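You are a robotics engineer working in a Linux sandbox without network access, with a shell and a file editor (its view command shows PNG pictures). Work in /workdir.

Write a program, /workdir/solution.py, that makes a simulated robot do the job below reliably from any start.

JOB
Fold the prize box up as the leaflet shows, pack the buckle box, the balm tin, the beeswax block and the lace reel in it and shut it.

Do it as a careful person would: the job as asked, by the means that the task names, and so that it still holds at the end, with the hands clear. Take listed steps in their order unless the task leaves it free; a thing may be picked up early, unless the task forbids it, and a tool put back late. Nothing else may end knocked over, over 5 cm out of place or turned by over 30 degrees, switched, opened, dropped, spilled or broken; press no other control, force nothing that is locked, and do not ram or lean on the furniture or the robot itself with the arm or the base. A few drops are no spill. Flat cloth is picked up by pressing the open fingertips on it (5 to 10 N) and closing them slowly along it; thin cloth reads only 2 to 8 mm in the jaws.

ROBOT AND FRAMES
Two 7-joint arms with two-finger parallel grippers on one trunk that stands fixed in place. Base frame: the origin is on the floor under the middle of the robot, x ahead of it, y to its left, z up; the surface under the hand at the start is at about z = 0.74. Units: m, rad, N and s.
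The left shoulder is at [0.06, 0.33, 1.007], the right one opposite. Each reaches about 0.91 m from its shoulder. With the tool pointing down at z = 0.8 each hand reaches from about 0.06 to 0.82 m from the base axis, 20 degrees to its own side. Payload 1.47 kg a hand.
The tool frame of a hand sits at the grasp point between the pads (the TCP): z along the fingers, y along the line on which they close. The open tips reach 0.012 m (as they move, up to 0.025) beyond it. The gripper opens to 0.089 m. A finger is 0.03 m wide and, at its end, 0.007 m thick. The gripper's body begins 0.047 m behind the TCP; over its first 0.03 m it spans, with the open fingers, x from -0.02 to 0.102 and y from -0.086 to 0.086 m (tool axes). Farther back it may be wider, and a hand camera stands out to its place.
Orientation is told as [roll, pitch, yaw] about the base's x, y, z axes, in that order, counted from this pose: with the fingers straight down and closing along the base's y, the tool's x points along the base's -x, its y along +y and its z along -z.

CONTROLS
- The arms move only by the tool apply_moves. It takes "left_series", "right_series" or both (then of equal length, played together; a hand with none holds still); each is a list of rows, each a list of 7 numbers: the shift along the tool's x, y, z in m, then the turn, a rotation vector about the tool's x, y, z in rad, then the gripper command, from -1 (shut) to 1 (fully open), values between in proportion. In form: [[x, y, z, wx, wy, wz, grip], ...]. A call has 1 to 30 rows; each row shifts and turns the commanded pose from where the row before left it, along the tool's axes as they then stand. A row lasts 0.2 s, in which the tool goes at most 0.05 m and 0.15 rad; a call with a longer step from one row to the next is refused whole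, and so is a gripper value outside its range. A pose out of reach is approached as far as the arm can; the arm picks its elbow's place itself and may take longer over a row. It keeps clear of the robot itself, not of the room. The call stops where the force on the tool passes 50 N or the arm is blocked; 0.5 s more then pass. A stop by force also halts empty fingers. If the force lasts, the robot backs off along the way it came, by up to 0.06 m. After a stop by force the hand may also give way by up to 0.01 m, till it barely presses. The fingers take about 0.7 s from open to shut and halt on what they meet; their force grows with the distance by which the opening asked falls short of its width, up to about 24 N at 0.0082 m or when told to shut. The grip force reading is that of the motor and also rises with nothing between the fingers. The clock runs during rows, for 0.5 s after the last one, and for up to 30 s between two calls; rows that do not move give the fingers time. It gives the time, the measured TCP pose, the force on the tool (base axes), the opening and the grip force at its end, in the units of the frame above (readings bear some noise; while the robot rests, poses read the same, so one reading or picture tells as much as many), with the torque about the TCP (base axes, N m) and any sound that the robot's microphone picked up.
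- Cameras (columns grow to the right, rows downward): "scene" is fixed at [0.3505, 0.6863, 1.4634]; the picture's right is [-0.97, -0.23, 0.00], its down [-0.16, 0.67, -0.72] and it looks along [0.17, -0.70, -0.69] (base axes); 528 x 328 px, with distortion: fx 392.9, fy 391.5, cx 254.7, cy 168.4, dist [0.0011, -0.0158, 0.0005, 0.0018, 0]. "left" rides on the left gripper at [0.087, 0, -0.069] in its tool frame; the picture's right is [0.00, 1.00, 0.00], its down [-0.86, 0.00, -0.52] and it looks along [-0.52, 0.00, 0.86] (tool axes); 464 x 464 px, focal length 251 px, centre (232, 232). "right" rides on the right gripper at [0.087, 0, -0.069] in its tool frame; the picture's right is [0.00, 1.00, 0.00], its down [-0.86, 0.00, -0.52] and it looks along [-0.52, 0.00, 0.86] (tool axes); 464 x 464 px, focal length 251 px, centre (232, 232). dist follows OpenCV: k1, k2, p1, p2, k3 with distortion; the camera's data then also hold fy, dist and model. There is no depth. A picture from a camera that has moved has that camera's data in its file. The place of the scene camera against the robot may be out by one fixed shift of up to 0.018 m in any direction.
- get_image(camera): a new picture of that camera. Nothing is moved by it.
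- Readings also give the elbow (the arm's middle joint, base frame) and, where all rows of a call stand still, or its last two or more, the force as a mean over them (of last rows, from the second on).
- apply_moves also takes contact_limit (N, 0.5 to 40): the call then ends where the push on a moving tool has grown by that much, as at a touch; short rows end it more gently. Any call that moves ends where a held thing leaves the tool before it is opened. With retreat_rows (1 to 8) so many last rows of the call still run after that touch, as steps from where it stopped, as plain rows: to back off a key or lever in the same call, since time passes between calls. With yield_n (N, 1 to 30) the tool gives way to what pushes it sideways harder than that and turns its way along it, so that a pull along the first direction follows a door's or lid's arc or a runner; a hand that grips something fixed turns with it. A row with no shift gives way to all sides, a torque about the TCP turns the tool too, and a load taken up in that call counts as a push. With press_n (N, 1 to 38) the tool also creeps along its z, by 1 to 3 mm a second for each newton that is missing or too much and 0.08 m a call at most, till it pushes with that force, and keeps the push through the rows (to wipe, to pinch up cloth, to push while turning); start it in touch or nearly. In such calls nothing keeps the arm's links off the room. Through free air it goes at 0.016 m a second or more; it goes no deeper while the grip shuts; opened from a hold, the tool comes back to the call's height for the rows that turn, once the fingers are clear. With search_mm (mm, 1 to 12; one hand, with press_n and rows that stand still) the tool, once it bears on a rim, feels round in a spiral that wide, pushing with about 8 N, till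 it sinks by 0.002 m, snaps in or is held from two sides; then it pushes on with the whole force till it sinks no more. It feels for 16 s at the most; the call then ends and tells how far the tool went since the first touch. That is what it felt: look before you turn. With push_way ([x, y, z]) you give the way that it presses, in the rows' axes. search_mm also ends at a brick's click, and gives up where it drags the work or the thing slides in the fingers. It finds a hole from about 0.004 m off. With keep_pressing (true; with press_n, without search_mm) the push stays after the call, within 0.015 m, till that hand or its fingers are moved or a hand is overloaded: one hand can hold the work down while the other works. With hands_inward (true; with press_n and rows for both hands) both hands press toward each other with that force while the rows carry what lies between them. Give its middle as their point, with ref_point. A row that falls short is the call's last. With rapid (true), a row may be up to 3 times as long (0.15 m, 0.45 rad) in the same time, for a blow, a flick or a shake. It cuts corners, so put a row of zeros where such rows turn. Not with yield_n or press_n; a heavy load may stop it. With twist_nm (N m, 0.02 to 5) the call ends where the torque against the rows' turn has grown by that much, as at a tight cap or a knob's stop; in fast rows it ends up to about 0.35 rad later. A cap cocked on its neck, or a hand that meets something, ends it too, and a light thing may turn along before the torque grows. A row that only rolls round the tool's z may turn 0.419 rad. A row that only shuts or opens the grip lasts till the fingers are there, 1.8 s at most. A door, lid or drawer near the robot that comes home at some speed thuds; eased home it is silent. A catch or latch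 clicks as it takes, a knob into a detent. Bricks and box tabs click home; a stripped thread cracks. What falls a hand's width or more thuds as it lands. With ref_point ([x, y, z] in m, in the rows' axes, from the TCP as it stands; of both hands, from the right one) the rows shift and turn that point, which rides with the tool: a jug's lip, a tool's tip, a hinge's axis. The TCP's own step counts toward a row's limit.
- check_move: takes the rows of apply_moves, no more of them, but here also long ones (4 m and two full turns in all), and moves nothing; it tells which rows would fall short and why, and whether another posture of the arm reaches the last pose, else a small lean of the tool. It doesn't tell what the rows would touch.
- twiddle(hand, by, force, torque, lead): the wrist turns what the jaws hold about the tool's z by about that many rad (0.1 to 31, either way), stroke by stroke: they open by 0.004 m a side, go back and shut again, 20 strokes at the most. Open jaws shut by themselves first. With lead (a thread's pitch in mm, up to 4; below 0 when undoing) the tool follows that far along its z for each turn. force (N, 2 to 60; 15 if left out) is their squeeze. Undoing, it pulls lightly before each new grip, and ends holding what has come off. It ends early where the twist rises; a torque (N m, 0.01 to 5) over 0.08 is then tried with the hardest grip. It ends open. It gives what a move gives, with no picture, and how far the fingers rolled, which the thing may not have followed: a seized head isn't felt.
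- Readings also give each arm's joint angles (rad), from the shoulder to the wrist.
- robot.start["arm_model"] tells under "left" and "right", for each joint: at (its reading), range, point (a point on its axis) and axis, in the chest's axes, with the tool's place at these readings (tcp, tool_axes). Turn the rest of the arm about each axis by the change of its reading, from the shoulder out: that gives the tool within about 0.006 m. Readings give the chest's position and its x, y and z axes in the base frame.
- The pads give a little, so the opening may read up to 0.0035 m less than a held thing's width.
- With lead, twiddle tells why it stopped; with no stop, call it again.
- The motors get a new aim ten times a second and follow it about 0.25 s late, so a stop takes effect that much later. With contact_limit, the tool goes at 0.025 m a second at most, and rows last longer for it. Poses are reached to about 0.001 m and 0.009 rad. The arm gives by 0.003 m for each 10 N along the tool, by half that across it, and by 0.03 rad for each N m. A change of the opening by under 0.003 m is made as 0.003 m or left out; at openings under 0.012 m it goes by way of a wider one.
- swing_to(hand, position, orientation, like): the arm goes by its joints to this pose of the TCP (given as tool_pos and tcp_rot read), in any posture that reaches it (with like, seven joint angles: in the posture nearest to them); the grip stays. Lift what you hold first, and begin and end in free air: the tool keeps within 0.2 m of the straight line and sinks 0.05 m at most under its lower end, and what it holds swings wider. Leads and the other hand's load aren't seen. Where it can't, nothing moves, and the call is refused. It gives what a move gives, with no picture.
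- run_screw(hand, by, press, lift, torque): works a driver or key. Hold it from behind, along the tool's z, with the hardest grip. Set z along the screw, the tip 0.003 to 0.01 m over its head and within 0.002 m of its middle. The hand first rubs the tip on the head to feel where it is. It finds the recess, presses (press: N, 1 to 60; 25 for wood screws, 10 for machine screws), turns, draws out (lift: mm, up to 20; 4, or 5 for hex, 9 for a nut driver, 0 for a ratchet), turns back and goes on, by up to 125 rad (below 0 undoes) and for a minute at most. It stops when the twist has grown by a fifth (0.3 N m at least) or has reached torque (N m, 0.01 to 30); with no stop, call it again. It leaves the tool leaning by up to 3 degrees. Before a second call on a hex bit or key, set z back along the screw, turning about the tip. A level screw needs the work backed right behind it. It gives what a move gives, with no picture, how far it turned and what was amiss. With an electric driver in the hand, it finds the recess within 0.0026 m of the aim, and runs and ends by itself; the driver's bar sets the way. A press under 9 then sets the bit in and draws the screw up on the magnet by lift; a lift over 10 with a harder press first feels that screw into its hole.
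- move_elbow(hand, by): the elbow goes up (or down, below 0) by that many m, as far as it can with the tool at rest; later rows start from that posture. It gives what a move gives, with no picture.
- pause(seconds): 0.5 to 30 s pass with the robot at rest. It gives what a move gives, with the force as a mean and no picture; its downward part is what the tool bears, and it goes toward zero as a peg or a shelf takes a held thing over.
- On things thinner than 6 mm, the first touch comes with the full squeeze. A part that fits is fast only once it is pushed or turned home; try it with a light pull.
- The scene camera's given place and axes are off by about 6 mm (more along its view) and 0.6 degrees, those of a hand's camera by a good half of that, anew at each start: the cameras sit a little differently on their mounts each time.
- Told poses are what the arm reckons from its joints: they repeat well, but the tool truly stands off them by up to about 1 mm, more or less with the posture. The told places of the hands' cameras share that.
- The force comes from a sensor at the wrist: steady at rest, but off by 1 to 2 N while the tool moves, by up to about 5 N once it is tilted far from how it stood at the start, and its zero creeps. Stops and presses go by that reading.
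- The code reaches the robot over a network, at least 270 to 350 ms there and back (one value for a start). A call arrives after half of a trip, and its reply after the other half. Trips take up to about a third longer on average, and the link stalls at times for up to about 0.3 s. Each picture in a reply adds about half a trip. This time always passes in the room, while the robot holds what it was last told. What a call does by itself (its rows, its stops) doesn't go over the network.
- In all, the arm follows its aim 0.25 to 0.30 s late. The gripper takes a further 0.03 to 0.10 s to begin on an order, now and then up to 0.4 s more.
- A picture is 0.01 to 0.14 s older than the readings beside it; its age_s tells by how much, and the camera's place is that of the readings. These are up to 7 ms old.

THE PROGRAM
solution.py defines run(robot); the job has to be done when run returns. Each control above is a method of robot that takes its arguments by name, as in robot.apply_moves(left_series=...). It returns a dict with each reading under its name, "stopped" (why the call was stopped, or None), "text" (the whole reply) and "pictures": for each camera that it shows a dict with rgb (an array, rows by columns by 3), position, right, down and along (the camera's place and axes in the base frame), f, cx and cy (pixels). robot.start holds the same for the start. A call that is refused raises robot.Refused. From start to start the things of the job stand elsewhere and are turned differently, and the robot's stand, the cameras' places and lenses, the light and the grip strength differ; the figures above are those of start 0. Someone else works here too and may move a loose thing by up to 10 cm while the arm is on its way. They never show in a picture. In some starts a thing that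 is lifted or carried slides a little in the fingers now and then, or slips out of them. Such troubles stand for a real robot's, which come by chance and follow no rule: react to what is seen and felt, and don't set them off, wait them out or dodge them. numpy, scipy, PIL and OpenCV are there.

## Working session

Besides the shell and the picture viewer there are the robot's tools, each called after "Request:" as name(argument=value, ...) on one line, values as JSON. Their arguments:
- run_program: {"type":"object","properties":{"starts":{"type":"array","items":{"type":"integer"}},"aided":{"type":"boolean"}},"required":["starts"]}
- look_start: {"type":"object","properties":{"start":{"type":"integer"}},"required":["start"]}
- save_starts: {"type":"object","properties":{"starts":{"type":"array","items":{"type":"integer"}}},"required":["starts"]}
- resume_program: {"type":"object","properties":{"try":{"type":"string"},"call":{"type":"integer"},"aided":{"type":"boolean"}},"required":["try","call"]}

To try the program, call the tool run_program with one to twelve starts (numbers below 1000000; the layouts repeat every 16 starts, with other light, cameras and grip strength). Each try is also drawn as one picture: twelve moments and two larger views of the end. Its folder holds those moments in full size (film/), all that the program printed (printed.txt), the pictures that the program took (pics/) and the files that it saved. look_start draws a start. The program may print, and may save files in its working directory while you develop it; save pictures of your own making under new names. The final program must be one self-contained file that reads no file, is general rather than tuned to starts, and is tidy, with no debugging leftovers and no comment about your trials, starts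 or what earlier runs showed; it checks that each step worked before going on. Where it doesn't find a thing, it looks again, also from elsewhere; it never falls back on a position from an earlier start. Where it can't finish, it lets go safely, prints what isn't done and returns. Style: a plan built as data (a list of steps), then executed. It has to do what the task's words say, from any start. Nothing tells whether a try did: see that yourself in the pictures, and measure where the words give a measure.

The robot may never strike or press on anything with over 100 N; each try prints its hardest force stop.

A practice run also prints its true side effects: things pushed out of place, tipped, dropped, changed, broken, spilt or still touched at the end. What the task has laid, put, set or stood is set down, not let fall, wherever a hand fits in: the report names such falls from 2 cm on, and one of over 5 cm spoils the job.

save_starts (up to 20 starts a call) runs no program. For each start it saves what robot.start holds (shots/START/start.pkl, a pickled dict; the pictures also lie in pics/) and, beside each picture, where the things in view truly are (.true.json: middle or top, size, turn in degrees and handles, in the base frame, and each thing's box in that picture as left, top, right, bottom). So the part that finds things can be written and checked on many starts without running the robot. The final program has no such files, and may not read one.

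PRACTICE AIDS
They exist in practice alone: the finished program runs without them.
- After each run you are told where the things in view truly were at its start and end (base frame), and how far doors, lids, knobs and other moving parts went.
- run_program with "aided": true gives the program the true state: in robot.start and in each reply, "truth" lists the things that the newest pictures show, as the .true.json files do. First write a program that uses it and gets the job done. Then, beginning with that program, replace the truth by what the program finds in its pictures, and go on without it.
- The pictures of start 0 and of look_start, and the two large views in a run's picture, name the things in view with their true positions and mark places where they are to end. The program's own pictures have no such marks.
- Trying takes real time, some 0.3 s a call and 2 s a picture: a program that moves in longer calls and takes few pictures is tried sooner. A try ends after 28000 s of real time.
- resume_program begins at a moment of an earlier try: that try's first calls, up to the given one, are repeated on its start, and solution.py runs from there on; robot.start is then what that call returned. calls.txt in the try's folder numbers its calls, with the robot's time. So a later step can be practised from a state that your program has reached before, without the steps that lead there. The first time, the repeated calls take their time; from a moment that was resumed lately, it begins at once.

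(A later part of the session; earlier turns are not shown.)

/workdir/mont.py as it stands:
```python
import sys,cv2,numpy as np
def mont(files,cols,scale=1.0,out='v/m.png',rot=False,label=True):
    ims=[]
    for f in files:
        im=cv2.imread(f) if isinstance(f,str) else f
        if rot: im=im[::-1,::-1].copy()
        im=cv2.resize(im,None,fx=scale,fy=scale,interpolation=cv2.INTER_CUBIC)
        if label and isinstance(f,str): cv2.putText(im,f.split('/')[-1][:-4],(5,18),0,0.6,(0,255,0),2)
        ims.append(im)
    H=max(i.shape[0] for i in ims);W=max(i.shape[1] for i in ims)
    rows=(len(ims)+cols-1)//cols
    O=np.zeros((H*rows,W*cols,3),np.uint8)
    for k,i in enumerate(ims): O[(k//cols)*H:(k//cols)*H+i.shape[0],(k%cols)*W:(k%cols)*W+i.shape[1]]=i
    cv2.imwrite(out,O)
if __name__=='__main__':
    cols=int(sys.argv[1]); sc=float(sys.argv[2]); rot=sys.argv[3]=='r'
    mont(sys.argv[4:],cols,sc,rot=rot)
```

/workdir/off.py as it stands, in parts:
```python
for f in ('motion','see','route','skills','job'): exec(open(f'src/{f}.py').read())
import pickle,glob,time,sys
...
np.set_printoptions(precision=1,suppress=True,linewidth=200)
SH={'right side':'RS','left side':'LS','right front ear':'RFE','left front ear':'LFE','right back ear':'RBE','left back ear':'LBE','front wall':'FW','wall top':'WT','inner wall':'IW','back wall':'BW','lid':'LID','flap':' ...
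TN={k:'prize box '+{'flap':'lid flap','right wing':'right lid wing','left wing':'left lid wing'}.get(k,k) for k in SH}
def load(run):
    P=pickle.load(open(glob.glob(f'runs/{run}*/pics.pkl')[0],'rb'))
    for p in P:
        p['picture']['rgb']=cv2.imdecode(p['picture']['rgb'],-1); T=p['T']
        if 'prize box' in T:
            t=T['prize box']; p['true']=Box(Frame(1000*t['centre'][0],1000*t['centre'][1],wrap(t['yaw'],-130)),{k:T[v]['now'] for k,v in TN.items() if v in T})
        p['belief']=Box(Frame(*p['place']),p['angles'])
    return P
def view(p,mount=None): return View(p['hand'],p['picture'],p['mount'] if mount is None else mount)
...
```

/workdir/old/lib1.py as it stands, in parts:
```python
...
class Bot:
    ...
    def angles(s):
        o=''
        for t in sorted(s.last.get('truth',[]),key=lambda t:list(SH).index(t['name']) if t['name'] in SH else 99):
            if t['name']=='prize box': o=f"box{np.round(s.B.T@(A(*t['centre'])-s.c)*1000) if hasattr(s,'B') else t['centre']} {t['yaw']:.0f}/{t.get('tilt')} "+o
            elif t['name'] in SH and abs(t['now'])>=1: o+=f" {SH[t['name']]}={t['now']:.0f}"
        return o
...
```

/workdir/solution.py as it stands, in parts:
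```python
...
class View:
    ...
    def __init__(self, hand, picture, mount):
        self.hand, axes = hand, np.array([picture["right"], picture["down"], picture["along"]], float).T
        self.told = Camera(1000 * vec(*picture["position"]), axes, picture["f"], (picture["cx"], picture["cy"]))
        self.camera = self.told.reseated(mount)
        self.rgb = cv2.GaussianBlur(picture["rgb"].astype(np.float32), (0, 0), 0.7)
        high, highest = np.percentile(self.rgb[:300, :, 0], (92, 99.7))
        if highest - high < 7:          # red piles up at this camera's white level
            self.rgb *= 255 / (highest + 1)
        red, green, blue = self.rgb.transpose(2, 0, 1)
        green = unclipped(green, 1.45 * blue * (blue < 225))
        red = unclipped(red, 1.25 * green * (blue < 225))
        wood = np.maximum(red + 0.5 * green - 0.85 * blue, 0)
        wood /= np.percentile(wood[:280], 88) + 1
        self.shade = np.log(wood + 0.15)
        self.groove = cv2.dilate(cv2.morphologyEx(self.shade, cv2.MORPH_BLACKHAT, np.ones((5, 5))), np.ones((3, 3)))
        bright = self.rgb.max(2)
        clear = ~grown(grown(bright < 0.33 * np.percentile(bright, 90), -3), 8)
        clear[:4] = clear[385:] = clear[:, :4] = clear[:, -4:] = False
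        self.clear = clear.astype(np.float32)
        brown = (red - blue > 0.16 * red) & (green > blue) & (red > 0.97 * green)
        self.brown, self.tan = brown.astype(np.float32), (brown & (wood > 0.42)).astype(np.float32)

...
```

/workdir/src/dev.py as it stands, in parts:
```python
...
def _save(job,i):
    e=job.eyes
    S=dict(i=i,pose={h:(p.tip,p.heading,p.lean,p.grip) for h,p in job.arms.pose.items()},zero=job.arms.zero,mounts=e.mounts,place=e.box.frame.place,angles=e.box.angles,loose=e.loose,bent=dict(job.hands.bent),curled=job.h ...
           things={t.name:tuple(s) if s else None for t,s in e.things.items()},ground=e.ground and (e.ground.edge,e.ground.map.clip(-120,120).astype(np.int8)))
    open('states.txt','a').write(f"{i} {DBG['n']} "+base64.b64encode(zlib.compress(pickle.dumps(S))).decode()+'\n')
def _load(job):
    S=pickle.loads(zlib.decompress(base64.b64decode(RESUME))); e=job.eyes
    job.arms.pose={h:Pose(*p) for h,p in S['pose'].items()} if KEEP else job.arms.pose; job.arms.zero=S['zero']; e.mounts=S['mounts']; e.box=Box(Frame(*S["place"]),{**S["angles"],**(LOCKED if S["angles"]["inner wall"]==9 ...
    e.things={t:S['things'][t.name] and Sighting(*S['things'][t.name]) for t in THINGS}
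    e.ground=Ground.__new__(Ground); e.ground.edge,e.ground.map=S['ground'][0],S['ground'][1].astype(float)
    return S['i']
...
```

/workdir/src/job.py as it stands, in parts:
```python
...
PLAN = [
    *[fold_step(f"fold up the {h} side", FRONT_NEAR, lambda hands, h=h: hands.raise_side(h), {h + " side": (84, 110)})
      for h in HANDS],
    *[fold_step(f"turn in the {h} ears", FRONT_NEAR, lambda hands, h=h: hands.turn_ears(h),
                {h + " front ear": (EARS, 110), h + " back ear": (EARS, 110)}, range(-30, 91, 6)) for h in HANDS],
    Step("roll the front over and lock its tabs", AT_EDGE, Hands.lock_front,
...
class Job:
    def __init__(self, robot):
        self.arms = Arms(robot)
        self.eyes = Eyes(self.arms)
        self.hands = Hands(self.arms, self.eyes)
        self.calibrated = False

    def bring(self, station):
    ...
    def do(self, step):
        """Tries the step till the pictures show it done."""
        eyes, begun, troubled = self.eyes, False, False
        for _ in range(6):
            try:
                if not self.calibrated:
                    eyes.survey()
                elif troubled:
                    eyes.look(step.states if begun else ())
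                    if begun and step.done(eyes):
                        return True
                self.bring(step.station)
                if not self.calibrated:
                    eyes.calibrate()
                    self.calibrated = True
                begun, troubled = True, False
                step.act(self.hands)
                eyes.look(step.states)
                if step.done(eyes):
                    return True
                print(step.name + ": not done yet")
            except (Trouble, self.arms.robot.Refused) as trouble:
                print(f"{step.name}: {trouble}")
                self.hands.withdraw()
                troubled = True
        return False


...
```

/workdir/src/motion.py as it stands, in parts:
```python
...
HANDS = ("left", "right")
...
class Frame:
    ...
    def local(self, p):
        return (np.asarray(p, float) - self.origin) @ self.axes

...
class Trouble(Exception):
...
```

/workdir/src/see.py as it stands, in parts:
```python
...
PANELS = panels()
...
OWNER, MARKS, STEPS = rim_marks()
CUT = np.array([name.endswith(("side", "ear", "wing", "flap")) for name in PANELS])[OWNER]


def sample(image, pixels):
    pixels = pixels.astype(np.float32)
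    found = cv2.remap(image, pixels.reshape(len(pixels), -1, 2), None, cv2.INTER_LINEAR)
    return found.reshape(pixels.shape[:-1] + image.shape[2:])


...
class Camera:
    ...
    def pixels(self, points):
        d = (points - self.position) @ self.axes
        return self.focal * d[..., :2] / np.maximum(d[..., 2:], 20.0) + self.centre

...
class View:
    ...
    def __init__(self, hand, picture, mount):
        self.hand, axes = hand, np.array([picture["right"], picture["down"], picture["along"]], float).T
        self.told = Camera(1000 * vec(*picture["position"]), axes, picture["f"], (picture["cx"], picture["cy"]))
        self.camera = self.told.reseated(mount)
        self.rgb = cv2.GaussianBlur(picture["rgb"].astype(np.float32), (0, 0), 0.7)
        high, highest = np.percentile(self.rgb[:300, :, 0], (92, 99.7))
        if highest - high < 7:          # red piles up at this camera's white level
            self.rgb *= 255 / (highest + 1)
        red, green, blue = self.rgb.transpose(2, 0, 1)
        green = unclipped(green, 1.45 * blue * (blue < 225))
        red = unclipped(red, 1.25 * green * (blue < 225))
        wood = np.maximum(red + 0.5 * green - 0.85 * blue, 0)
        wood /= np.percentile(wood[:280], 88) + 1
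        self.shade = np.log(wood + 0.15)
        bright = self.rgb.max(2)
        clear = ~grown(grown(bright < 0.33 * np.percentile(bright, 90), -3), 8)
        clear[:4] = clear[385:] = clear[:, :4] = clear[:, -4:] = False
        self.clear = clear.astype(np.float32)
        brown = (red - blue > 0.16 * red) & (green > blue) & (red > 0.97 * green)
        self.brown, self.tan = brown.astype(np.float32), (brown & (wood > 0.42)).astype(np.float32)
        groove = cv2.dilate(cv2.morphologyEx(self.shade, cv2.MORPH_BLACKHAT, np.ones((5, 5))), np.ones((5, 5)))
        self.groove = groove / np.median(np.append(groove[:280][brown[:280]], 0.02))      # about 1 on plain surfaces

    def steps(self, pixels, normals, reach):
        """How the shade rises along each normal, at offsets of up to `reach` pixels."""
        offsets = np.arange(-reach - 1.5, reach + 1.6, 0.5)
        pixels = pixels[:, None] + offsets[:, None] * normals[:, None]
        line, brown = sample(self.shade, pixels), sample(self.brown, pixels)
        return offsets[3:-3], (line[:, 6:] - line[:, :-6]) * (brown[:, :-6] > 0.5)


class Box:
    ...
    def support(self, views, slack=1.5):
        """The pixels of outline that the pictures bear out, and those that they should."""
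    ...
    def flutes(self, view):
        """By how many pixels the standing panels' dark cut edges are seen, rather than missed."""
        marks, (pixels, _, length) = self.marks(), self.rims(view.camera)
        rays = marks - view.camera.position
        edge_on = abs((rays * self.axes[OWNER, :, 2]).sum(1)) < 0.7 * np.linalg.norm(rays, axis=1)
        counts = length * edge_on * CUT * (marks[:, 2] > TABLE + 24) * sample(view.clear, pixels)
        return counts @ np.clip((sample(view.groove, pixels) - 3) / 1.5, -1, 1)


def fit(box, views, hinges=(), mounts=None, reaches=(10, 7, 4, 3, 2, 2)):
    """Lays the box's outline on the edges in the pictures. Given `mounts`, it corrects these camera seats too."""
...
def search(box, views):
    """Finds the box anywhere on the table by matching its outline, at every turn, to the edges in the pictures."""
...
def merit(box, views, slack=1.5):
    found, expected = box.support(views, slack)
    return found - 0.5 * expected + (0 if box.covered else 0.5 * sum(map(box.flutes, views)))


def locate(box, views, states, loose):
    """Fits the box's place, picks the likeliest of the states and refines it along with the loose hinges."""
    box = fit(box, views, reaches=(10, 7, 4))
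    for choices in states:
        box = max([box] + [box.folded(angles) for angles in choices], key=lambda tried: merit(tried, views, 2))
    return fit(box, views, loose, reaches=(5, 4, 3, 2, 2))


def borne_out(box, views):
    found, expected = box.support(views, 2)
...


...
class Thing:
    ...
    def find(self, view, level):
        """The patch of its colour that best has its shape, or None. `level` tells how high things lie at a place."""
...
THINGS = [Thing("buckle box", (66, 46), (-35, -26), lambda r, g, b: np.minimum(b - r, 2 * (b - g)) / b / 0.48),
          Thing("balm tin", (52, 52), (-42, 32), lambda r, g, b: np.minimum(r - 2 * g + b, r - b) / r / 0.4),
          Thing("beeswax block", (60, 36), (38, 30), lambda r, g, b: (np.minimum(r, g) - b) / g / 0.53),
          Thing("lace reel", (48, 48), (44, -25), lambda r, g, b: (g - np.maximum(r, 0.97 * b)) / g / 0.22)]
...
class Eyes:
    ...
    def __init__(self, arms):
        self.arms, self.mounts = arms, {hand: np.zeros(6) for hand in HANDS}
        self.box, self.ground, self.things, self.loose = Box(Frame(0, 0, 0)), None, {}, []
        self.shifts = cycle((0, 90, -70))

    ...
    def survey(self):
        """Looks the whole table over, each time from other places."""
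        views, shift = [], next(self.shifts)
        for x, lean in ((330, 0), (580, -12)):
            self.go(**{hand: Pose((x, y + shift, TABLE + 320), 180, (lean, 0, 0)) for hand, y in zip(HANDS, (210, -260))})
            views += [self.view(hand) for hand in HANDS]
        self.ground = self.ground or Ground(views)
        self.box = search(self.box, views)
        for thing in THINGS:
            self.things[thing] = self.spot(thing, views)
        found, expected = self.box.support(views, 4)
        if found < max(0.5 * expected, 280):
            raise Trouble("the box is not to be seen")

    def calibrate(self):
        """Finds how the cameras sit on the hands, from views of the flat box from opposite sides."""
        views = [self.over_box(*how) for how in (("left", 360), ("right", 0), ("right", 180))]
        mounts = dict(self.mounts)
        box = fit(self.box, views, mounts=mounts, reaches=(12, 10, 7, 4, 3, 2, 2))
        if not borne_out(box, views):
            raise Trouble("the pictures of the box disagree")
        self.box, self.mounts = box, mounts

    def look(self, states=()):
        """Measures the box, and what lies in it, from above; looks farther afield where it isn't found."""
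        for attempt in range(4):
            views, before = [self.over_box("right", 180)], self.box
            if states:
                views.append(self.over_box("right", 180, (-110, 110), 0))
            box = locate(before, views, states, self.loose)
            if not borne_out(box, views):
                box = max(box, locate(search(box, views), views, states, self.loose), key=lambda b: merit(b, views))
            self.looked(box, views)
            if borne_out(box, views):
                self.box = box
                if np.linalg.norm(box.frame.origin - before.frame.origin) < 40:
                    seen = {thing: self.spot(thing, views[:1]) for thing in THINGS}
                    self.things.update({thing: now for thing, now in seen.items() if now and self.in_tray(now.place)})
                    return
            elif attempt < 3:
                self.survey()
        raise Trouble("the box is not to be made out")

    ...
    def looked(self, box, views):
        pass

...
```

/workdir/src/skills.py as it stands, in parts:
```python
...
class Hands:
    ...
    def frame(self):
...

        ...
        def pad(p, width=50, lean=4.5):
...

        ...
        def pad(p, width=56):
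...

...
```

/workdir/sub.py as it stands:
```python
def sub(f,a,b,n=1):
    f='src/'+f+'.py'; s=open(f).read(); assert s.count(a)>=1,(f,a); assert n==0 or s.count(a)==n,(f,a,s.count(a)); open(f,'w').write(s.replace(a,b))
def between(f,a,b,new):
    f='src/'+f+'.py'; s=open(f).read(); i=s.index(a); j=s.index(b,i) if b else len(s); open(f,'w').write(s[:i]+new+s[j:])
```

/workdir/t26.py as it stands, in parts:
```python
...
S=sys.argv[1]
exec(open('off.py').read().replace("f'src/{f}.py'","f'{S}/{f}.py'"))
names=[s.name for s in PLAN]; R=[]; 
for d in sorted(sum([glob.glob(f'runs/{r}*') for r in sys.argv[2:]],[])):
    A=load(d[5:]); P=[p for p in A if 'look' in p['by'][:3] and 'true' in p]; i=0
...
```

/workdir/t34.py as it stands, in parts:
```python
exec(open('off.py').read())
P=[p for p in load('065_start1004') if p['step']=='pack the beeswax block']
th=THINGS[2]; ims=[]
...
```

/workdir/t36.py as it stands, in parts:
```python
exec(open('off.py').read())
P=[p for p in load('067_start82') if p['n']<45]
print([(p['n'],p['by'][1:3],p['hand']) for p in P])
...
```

View /workdir/v/m.png

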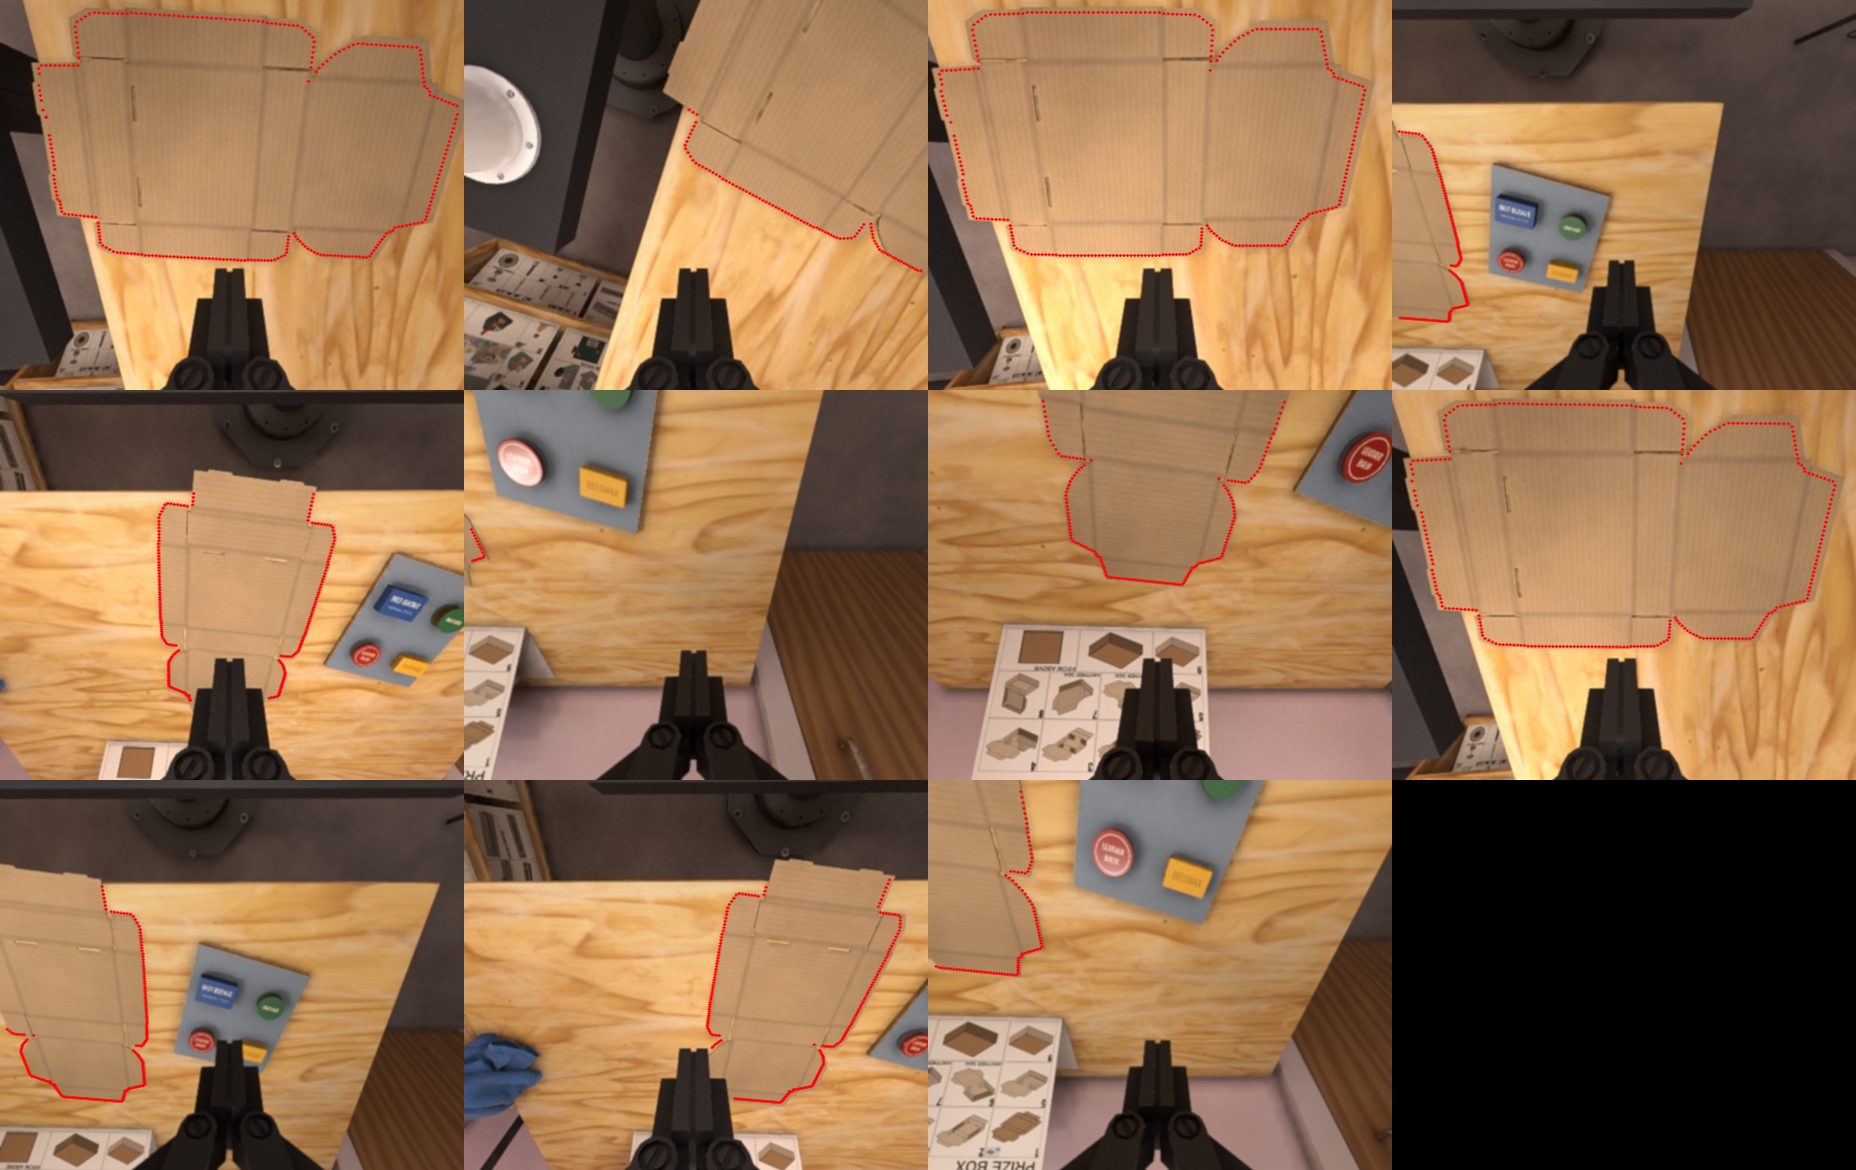

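```bash
cd /workdir && cat > t38.py <<'E'
import sys
S=sys.argv[1]
exec(open('off.py').read().replace("f'src/{f}.py'","f'{S}/{f}.py'"))
if len(sys.argv)>2: exec(sys.argv[2])
from multiprocessing import Pool
names=[s.name for s in PLAN]
def one(d):
    R=[]; A=load(d[5:]); P=[p for p in A if 'look' in p['by'][:3] and 'true' in p and 'survey' not in p['by']]
    for a,p in zip(P,P[1:]):
        if not(p['n']-a['n']<=3 and np.allclose(a['place'],p['place']) and 'bring' not in a['by']): continue
        step=PLAN[names.index(p['step'])]; t=p['true']
        if not step.states: continue
        v=[view(a),view(p)]; b=locate(p['belief'],v,step.states,p['loose'])
        for c in step.states:
            if len(c[0])==1:
                for k in c[0]: R.append((k.replace('left ','').replace('right ',''),d[5:],p['n'],b.angles[k],t.angles[k]))
            elif 'inner wall' in c[0]: R.append(('lock',d[5:],p['n'],b.angles['inner wall']==90,t.angles['inner wall']>80))
    return R
R=sum(Pool(2).map(one,sorted(sum([glob.glob(f'runs/{r}*') for r in ('058','059','065','067')],[]))),[])
for k in sorted({r[0] for r in R}):
    e=np.array([float(r[3])-float(r[4]) for r in R if r[0]==k]); print(k,len(e),np.percentile(e,(0,5,50,95,100)),[(r[1][-7:],r[2],round(float(r[3])),round(float(r[4]))) for r in R if r[0]==k and abs(float(r[3])-float(r[4]))>(9 if k!='lock' else 0)])
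E
python t38.py old/src_067; python t38.py src
```

```text
back ear 82 [-3.3 -2.7  1.1  3.8  6.3] []
back wall 110 [-1.7 -1.4 -0.5  0.1  2.6] []
flap 41 [-1.5 -0.9 -0.4  0.6  4.2] []
front ear 82 [-89.2 -81.7   0.9   4.4   7.8] [('start73', 126, 6, 81), ('start73', 138, -8, 81), ('start73', 150, -8, 81), ('start73', 162, -7, 82), ('start73', 175, 0, 82), ('start73', 187, 0, 82)]
lock 47 [0. 0. 0. 0. 0.] []
side 78 [-0.7 -0.1  0.9  1.6  2. ] []
wing 74 [-0.4 -0.3  1.   2.7  3.3] []
back ear 82 [-4.8 -2.8  0.7  4.2  6.4] []
back wall 110 [-1.7 -1.4 -0.5  0.2  2.6] []
flap 41 [-1.4 -0.8 -0.3  4.2 46. ] [('start80', 283, 120, 74)]
front ear 82 [-4.9 -2.2  1.5  5.1  5.7] []
lock 47 [0. 0. 0. 0. 0.] []
side 78 [-0.8 -0.1  0.9  1.6  2. ] []
wing 74 [-0.4 -0.3  1.2 13.2 13.7] [('start29', 260, 106, 93), ('start30', 276, 105, 93), ('start38', 262, 105, 93), ('start23', 236, 106, 93), ('start32', 252, 106, 94), ('art1034', 261, 104, 92), ('start52', 251, 107, 93), ('start53', 242, 105, 92), ('start70', 263, 106, 93), ('start80', 252, 106, 93)]
```

```bash
cd /workdir && cat > ed.py <<'E'
from sub import *
between('see',"        groove = cv2.dilate(","\n    def steps(","""        groove = cv2.dilate(cv2.morphologyEx(self.shade, cv2.MORPH_BLACKHAT, np.ones((5, 5))), np.ones((3, 3)))
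        wide = cv2.dilate(groove, np.ones((3, 3)))
        grain = np.median(np.append(wide[:280][brown[:280]], 0.02))
        self.dark, self.faint = np.clip((groove - 0.09) / 0.05, -1, 1), np.clip((wide / grain - 3) / 1.5, -1, 1)
""")
sub('see',"counts @ np.clip((sample(view.groove, pixels) - 3) / 1.5, -1, 1)","counts @ np.where(EAR, sample(view.faint, pixels), sample(view.dark, pixels))")
sub('see',"""for name in PANELS])[OWNER]
""","""for name in PANELS])[OWNER]
EAR = np.array([name.endswith("ear") for name in PANELS])[OWNER]
""")
between('see',"def locate(","    for choices in states:",'''def locate(box, views, states, loose, mounts=None):
    """Fits the box's place, picks the likeliest of the states and refines it along with the loose hinges."""
    box = fit(box, views, mounts=dict(mounts), reaches=(12, 10, 7, 4, 3)) if mounts else fit(box, views, reaches=(10, 7, 4))
''')
sub('see',"""            box = locate(before, views, states, self.loose)
            if not borne_out(box, views):
                box = max(box, locate(search(box, views), views, states, self.loose), key=lambda b: merit(b, views))
""","""            place = partial(locate, views=views, states=states, loose=self.loose, mounts=not self.calibrated and self.mounts)
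            box = place(before)
            if not borne_out(box, views):
                box = max(box, place(search(box, views)), key=lambda b: merit(b, views))
""")
sub('see',"        self.shifts = cycle((0, 90, -70))","        self.shifts, self.calibrated = cycle((0, 90, -70)), False")
sub('see',"self.box, self.mounts = box, mounts","self.box, self.mounts, self.calibrated = box, mounts, True")
sub('job',"        self.calibrated = False\n","")
sub('job',"                    self.calibrated = True\n","")
sub('job',"not self.calibrated","not eyes.calibrated",2)
sub('dev',"cal=job.calibrated","cal=e.calibrated"); sub('dev',"job.calibrated=","e.calibrated=")
E
python ed.py; python t38.py src; cat > t39.py <<'E'
exec(open('off.py').read())
for d in sorted(sum([glob.glob(f'runs/{r}*') for r in ('058','059','065','067')],[])):
    o=[]
    for p in load(d[5:]):
        if p['by'][2]=='look' and p['by'][1]=='over_box' and not p['mount'].any():
            r=[]
            for m in (None,{h:np.zeros(6) for h in HANDS}):
                v=[view(p)]; b=locate(p['belief'],v,(),[],m)
                if not borne_out(b,v): b=max(b,locate(search(b,v),v,(),[],m),key=lambda b:merit(b,v))
                s=b.support(v,2); r.append(f"{s[0]/max(s[1],1):.2f}/{np.linalg.norm(b.frame.origin-p['true'].frame.origin):.0f}")
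            o.append('>'.join(r))
    print(d[9:],*o,end=' | ')
E
python t39.py
```

```text
back ear 82 [-3.6 -2.8  0.9  4.2  6.4] []
back wall 110 [-1.7 -1.4 -0.5  0.1  2.6] []
flap 41 [-1.5 -0.9 -0.4  0.6  4.2] []
front ear 82 [-4.9 -2.2  1.2  5.1  5.7] []
lock 47 [0. 0. 0. 0. 0.] []
side 78 [-0.7 -0.1  0.9  1.6  2. ] []
wing 74 [-0.4 -0.3  1.   2.7  3.3] []
start17 0.84/1>0.84/3 | start20 0.98/6>0.97/3 | start21 0.96/3>0.96/3 | start29 0.88/4>0.88/1 | start30 0.96/3>0.96/5 0.93/3>0.94/4 0.95/2>0.95/4 0.93/3>0.94/4 | start38 0.96/6>0.96/8 0.91/6>0.92/9 | start23 | start24 0.66/5>0.91/6 0.63/5>0.81/6 | start26 0.97/2>0.98/5 0.97/2>0.97/5 | start27 0.96/5>0.96/5 | start31 0.93/5>0.94/6 | start32 0.93/6>0.93/6 | start35 0.93/5>0.93/7 0.91/5>0.94/6 | start41 0.96/5>0.96/5 0.95/4>0.92/3 0.95/4>0.96/5 | start44 0.88/8>0.90/10 | start54 | start1004 0.76/5>0.88/4 | start1025 0.95/5>0.95/3 | start1034 0.73/6>0.97/4 0.73/5>0.97/4 | start1055 0.73/11>0.90/6 | start1056 0.57/12>0.69/361 0.63/12>0.89/3 | start50 0.82/2>0.88/6 | start51 0.97/6>0.97/6 | start52 0.95/5>0.95/3 | start53 0.95/3>0.95/5 | start57 0.98/7>0.97/7 0.97/7>0.97/8 0.97/7>0.96/8 | start61 0.83/4>0.87/7 | start70 0.95/6>0.95/6 0.91/6>0.92/8 | start72 0.95/9>0.96/9 0.95/8>0.96/9 | start73 0.93/4>0.93/5 0.94/3>0.93/4 0.93/6>0.93/7 0.94/6>0.94/7 | start74 0.89/3>0.90/3 0.89/3>0.89/3 | start75 0.88/2>0.95/6 | start76 0.73/5>0.75/0 | start77 0.88/2>0.89/3 | start78 0.78/7>0.97/6 0.82/8>0.95/7 0.89/10>0.95/8 | start79 0.86/5>0.90/8 | start80 0.96/3>0.95/4 | start81 0.87/7>0.87/8 | start82 0.77/352>0.87/3 0.66/10>0.86/3 0.45/11>0.85/3 0.68/332>0.86/3 | start83 0.78/4>0.94/7 0.84/4>0.88/6 | 
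```

```bash
cd /workdir && cat > t39.py <<'E'
exec(open('off.py').read())
for d in sorted(sum([glob.glob(f'runs/{r}*') for r in ('058','059','065','067')],[])):
    o=[]; P=load(d[5:]); sv=[p for p in P if 'survey' in p['by'][:3]][:4]
    V=[view(p) for p in sv]; b0=search(sv[0]['belief'],V); M={h:np.zeros(6) for h in HANDS}; b=fit(b0,V,mounts=M)
    o.append('[%.0f>%.0f]'%tuple(np.linalg.norm(x.frame.origin-sv[3]['true'].frame.origin) for x in (b0,b)))
    for p in P:
        if p['by'][2]=='look' and p['by'][1]=='over_box' and not p['mount'].any():
            v=[view(p,M['right'])]; b=locate(p['belief'],v,(),[])
            if not borne_out(b,v): b=max(b,locate(search(b,v),v,(),[]),key=lambda b:merit(b,v))
            s=b.support(v,2); o.append(f"{s[0]/max(s[1],1):.2f}/{np.linalg.norm(b.frame.origin-p['true'].frame.origin):.0f}")
    print(d[9:],*o,end=' | ')
E
python t39.py; echo; grep -h "  look" runs/0{58,59,65,67}*/moves.txt | sed -E 's/.* s=([0-9.]+)\/([0-9]+) (.*)/\1 \2 \3/' | awk '{print $1*$2, $0}' | sort -n | head -12 | cut -c1-80
```

```text
start17 [2>3] 0.84/3 | start20 [6>8] 0.98/6 | start21 [4>7] 0.97/4 | start29 [2>3] 0.89/3 | start30 [5>2] 0.96/4 0.94/4 0.95/4 0.93/3 | start38 [8>3] 0.96/3 0.92/3 | start23 [4>5] | start24 [4>5] 0.91/6 0.82/6 | start26 [3>2] 0.97/1 0.97/1 | start27 [3>2] 0.97/3 | start31 [6>3] 0.95/2 | start32 [3>4] 0.93/1 | start35 [6>7] 0.93/5 0.92/6 | start41 [5>4] 0.96/4 0.95/3 0.95/3 | start44 [6>4] 0.91/7 | start54 [1>3] | start1004 [4>3] 0.88/3 | start1025 [4>4] 0.94/6 | start1034 [4>1] 0.97/3 0.96/2 | start1055 [7>3] 0.90/2 | start1056 [5>4] 0.84/7 0.89/6 | start50 [1>4] 0.88/3 | start51 [7>5] 0.96/3 | start52 [5>2] 0.95/3 | start53 [4>4] 0.94/2 | start57 [7>3] 0.98/2 0.97/3 0.97/3 | start61 [4>7] 0.87/5 | start70 [5>3] 0.86/2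 0.92/3 | start72 [10>7] 0.95/4 0.96/5 | start73 [6>2] 0.93/1 0.94/1 0.93/1 0.92/2 | start74 [3>4] 0.89/4 0.88/4 | start75 [4>1] 0.96/1 | start76 [1>1] 0.75/3 | start77 [2>0] 0.89/2 | start78 [5>2] 0.97/1 0.95/2 0.95/2 | start79 [10>9] 0.86/7 | start80 [2>3] 0.96/2 | start81 [9>4] 0.87/2 | start82 [4>2] 0.87/4 0.93/2 0.85/4 0.87/4 | start83 [3>5] 0.93/4 0.88/4 | 
0 0.00 0 err(-0.0,2.3,-0.5) BW=88/87 FL=75/89
0 0.00 0 err(-0.1,1.0,-0.7) LID=88/90 FL=68/89
0 0.00 0 err(-0.2,-0.4,-1.0) BW=88/87 FL=75/89
0 0.00 0 err(-0.2,2.4,0.3) BW=88/87 FL=74/89
0 0.00 0 err(-0.4,-0.2,-0.6) LBE=82/89 BW=88/87 FL=74/89
0 0.00 0 err(-0.4,0.7,-0.3) RBE=83/89 BW=88/87 LID=88/89 FL=75/90
0 0.00 0 err(-0.6,3.2,-0.2) BW=88/87 LID=88/90 FL=73/89
0 0.00 0 err(-0.7,-0.5,-0.3) RBE=81/89 LID=88/90 FL=68/89
0 0.00 0 err(-0.7,-0.6,0.3) RBE=79/89 LBE=82/89 BW=88/87 LID=90/92 FL=67/88
0 0.00 0 err(-0.7,0.4,-0.3) BW=88/87 LID=90/90 FL=79/89
0 0.00 0 err(-0.9,-0.2,-0.5) BW=88/87 FL=74/89
0 0.00 0 err(-1.0,-0.3,-0.3) LID=88/90 FL=67/89
```

```bash
cd /workdir && cat > ed.py <<'E'
from sub import *
between('see',"def locate(","    for choices in states:",'''def locate(box, views, states, loose):
    """Fits the box's place, picks the likeliest of the states and refines it along with the loose hinges."""
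    box = fit(box, views, reaches=(10, 7, 4))
''')
between('see',"            place = partial(locate","            self.looked(box, views)","""            box = locate(before, views, states, self.loose)
            if not borne_out(box, views):
                box = max(box, locate(search(box, views), views, states, self.loose), key=lambda b: merit(b, views))
""")
sub('see',"""            raise Trouble("the box is not to be seen")
""","""            raise Trouble("the box is not to be seen")
        if not self.calibrated:         # a first guess at how the cameras sit
            self.box = fit(self.box, views, mounts=self.mounts)
""")
E
python ed.py; cat > t40.py <<'E'
exec(open('off.py').read())
rows=[]
for run,k in (('067_start72',0),('067_start75',0),('067_start74',3),('067_start82',1)):
    th=THINGS[k]; P=[p for p in load(run) if p['step']=='pack the '+th.name]; ims=[]
    i0=[i for i,p in enumerate(P) if p['by'][1]=='over_box'][0]
    print(run,[ (p['n'],p['by'][1],bool(th.find(view(p),lambda q:3))) for p in P[i0:i0+14]])
    t=P[-1]['T'][th.name]; print(t,P[-1]['true'].frame.local(1000*np.array(t['centre'])))
    for p in P[i0:]:
        v=view(p); c=1000*np.array(t['centre']); px=v.camera.pixels(c)
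        if 10<px[0]<454 and 10<px[1]<380:
            x,y=px.round().astype(int)
            ims.append(cv2.resize(np.pad(v.rgb.clip(0,255).astype(np.uint8)[...,::-1],((60,60),(60,60),(0,0)))[y:y+120,x:x+120],None,fx=2,fy=2,interpolation=cv2.INTER_CUBIC))
    rows+=(ims+[np.zeros((240,240,3),np.uint8)]*6)[:6]
mont(rows,6)
E
python t40.py; grep -h "    true " runs/067*/moves.txt | awk '$0 !~ /tilt 0 /'; grep -n "lace reel (" -A22 runs/067_start74/moves.txt | cut -c1-150
```

```text
067_start72 [(322, 'over_box', True), (324, 'seek', False), (326, 'survey', False), (327, 'survey', False), (330, 'survey', False), (331, 'survey', True), (333, 'seek', False), (335, 'survey', False), (336, 'survey', False), (339, 'survey', False), (340, 'survey', False), (342, 'survey', False), (343, 'survey', False), (346, 'survey', True)]
{'name': 'buckle box', 'centre': [0.537, -0.02, 0.766], 'size': [0.066, 0.046, 0.02], 'yaw': 175.0, 'tilt': 90, 'foot_top_z': [0.743, 0.789]} [-45.6 -31.2  26. ]
067_start75 [(297, 'over_box', False), (299, 'seek', True), (301, 'seek', True), (303, 'pick', True), (306, 'pick', True), (314, 'over_box', True), (317, 'seek', False), (319, 'survey', False), (320, 'survey', False), (322, 'survey', False), (323, 'survey', False), (325, 'survey', False), (326, 'survey', False), (329, 'survey', False)]
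{'name': 'buckle box', 'centre': [0.458, -0.026, 0.763], 'size': [0.066, 0.046, 0.02], 'yaw': -11.0, 'tilt': 90, 'foot_top_z': [0.74, 0.786]} [ -77.  -113.4   23. ]
067_start74 [(418, 'over_box', False), (420, 'seek', False), (422, 'survey', False), (423, 'survey', False), (426, 'survey', False), (427, 'survey', False), (429, 'survey', False), (430, 'survey', False), (433, 'survey', False), (434, 'survey', False), (436, 'survey', False), (437, 'survey', False), (440, 'survey', False), (441, 'survey', False)]
{'name': 'lace reel', 'centre': [0.486, -0.057, 0.764], 'size': [0.048, 0.048, 0.02], 'yaw': -11.0, 'tilt': 90, 'foot_top_z': [0.738, 0.79]} [ -85. -129.   24.]
067_start82 [(361, 'over_box', False), (364, 'seek', False), (366, 'survey', False), (367, 'survey', False), (369, 'survey', False), (370, 'survey', False), (372, 'survey', False), (373, 'survey', False), (376, 'survey', False), (377, 'survey', False), (379, 'survey', False), (380, 'survey', False), (383, 'survey', False), (384, 'survey', False)]
{'name': 'balm tin', 'centre': [0.482, -0.034, 0.75], 'size': [0.052, 0.052, 0.02], 'yaw': -14.0, 'tilt': 180, 'foot_top_z': [0.74, 0.76]} [ -72.3 -156.3   10. ]
    true buckle box [-46. -33.  26.] tilt 90 yaw -5
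    true buckle box [-46. -33.  26.] tilt 90 yaw -5
    true buckle box [-46. -33.  26.] tilt 90 yaw -5
    true buckle box [-46. -33.  26.] tilt 90 yaw -5
    true buckle box [-46. -32.  26.] tilt 90 yaw -5
    true buckle box [ -59. -276.   22.] tilt 180 yaw -65
    true lace reel [-106. -157.   18.] tilt 21 yaw 140
    true lace reel [ -84. -128.   24.] tilt 90 yaw 169
    true lace reel [ -84. -128.   24.] tilt 90 yaw 169
    true lace reel [ -84. -128.   24.] tilt 90 yaw 169
    true lace reel [ -84. -128.   24.] tilt 90 yaw 169
    true lace reel [ -84. -128.   24.] tilt 90 yaw 169
    true buckle box [ -76. -112.   23.] tilt 90 yaw 170
    true buckle box [ -76. -112.   23.] tilt 90 yaw 170
    true buckle box [ -76. -112.   23.] tilt 90 yaw 170
    true buckle box [ -76. -112.   23.] tilt 90 yaw 170
    true lace reel [49. -9. 13.] tilt 180 yaw -25
    true buckle box [-112. -223.   18.] tilt 11 yaw -91
    true buckle box [-116. -200.   20.] tilt 14 yaw 135
    true balm tin [ -71. -155.   10.] tilt 180 yaw 167
    true balm tin [ -70. -155.   10.] tilt 180 yaw 167
    true balm tin [ -70. -154.   10.] tilt 180 yaw 167
    true balm tin [ -70. -155.   10.] tilt 180 yaw 167
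    true balm tin [ -71. -154.   10.] tilt 180 yaw 167
416:[14] pack the lace reel (call 401) q27,-14,4,132,1,61,30 q8,-51,11,157,6,61,13
417-    true lace reel [-106. -157.   18.] tilt 21 yaw 140
418-402 go t=1001.2 L(-35,-256,148) e1 R(0,310,201) e1 box(1,1) 0/0 
419-404 go t=1003.6 L(-57,-197,149) e0 R(-0,310,200) e0 box(1,1) 0/0 
420-406 pick t=1008.0 L(-107,-158,80) e0 w88 box(1,1) 0/0 
421-    felt 4.3 0.0 405.0 0.0 48.0 72.0
422-408 pick t=1011.1 L(-106,-158,32) e0 w73 box(1,1) 0/0 
423-409 pick t=1013.2 L(-107,-158,5) e3 w73 lF(1,-0,5) box(1,1) 0/0 
424-    felt 99.0
425-411 pick t=1016.0 L(-110,-155,11) e9 w51 lF(-2,2,10) box(1,1) 0/0 
426-412 pack t=1017.9 L(-56,-114,80) e1 w67 box(1,1) 0/0 
427-413 let_go t=1019.9 L(-57,-114,90) e1 w67 R(-0,310,200) e0 box(1,1) 0/0 
428-414 withdraw t=1032.5 L(-0,-310,200) e0 w67 box(1,1) 0/0 
429-415 withdraw t=1033.7 R(-0,310,200) e0 box(1,1) 0/0 
430-416 withdraw t=1035.0 L(-0,-309,200) e1 w67 box(1,1) 0/0 
431-417 go t=1037.5 L(0,-310,200) e0 R(64,60,220) e1 box(1,1) 0/0 
432-  look 418 t=1038 [ 402. -185. -180.] s=0.99/1159 err(-1.0,-1.0,-0.0)
433-    true lace reel [ -84. -128.   24.] tilt 90 yaw 169
434-419 go t=1042.4 L(-56,-198,149) e1 R(0,310,200) e1 box(1,1) 0/0 
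435-421 go t=1048.6 L(73,-485,320) e1 R(72,-15,322) e2 box(1,1) 0/0 
436-424 go t=1052.9 L(-177,-486,320) e1 R(-178,-15,321) e1 box(1,1) 0/0 
437-425 unwind t=1055.3 L(-178,-485,320) e0 box(1,1) 0/0 
438-428 go t=1061.7 L(67,-327,321) e2 R(72,143,321) e1 box(0,-0) -1/0 
```

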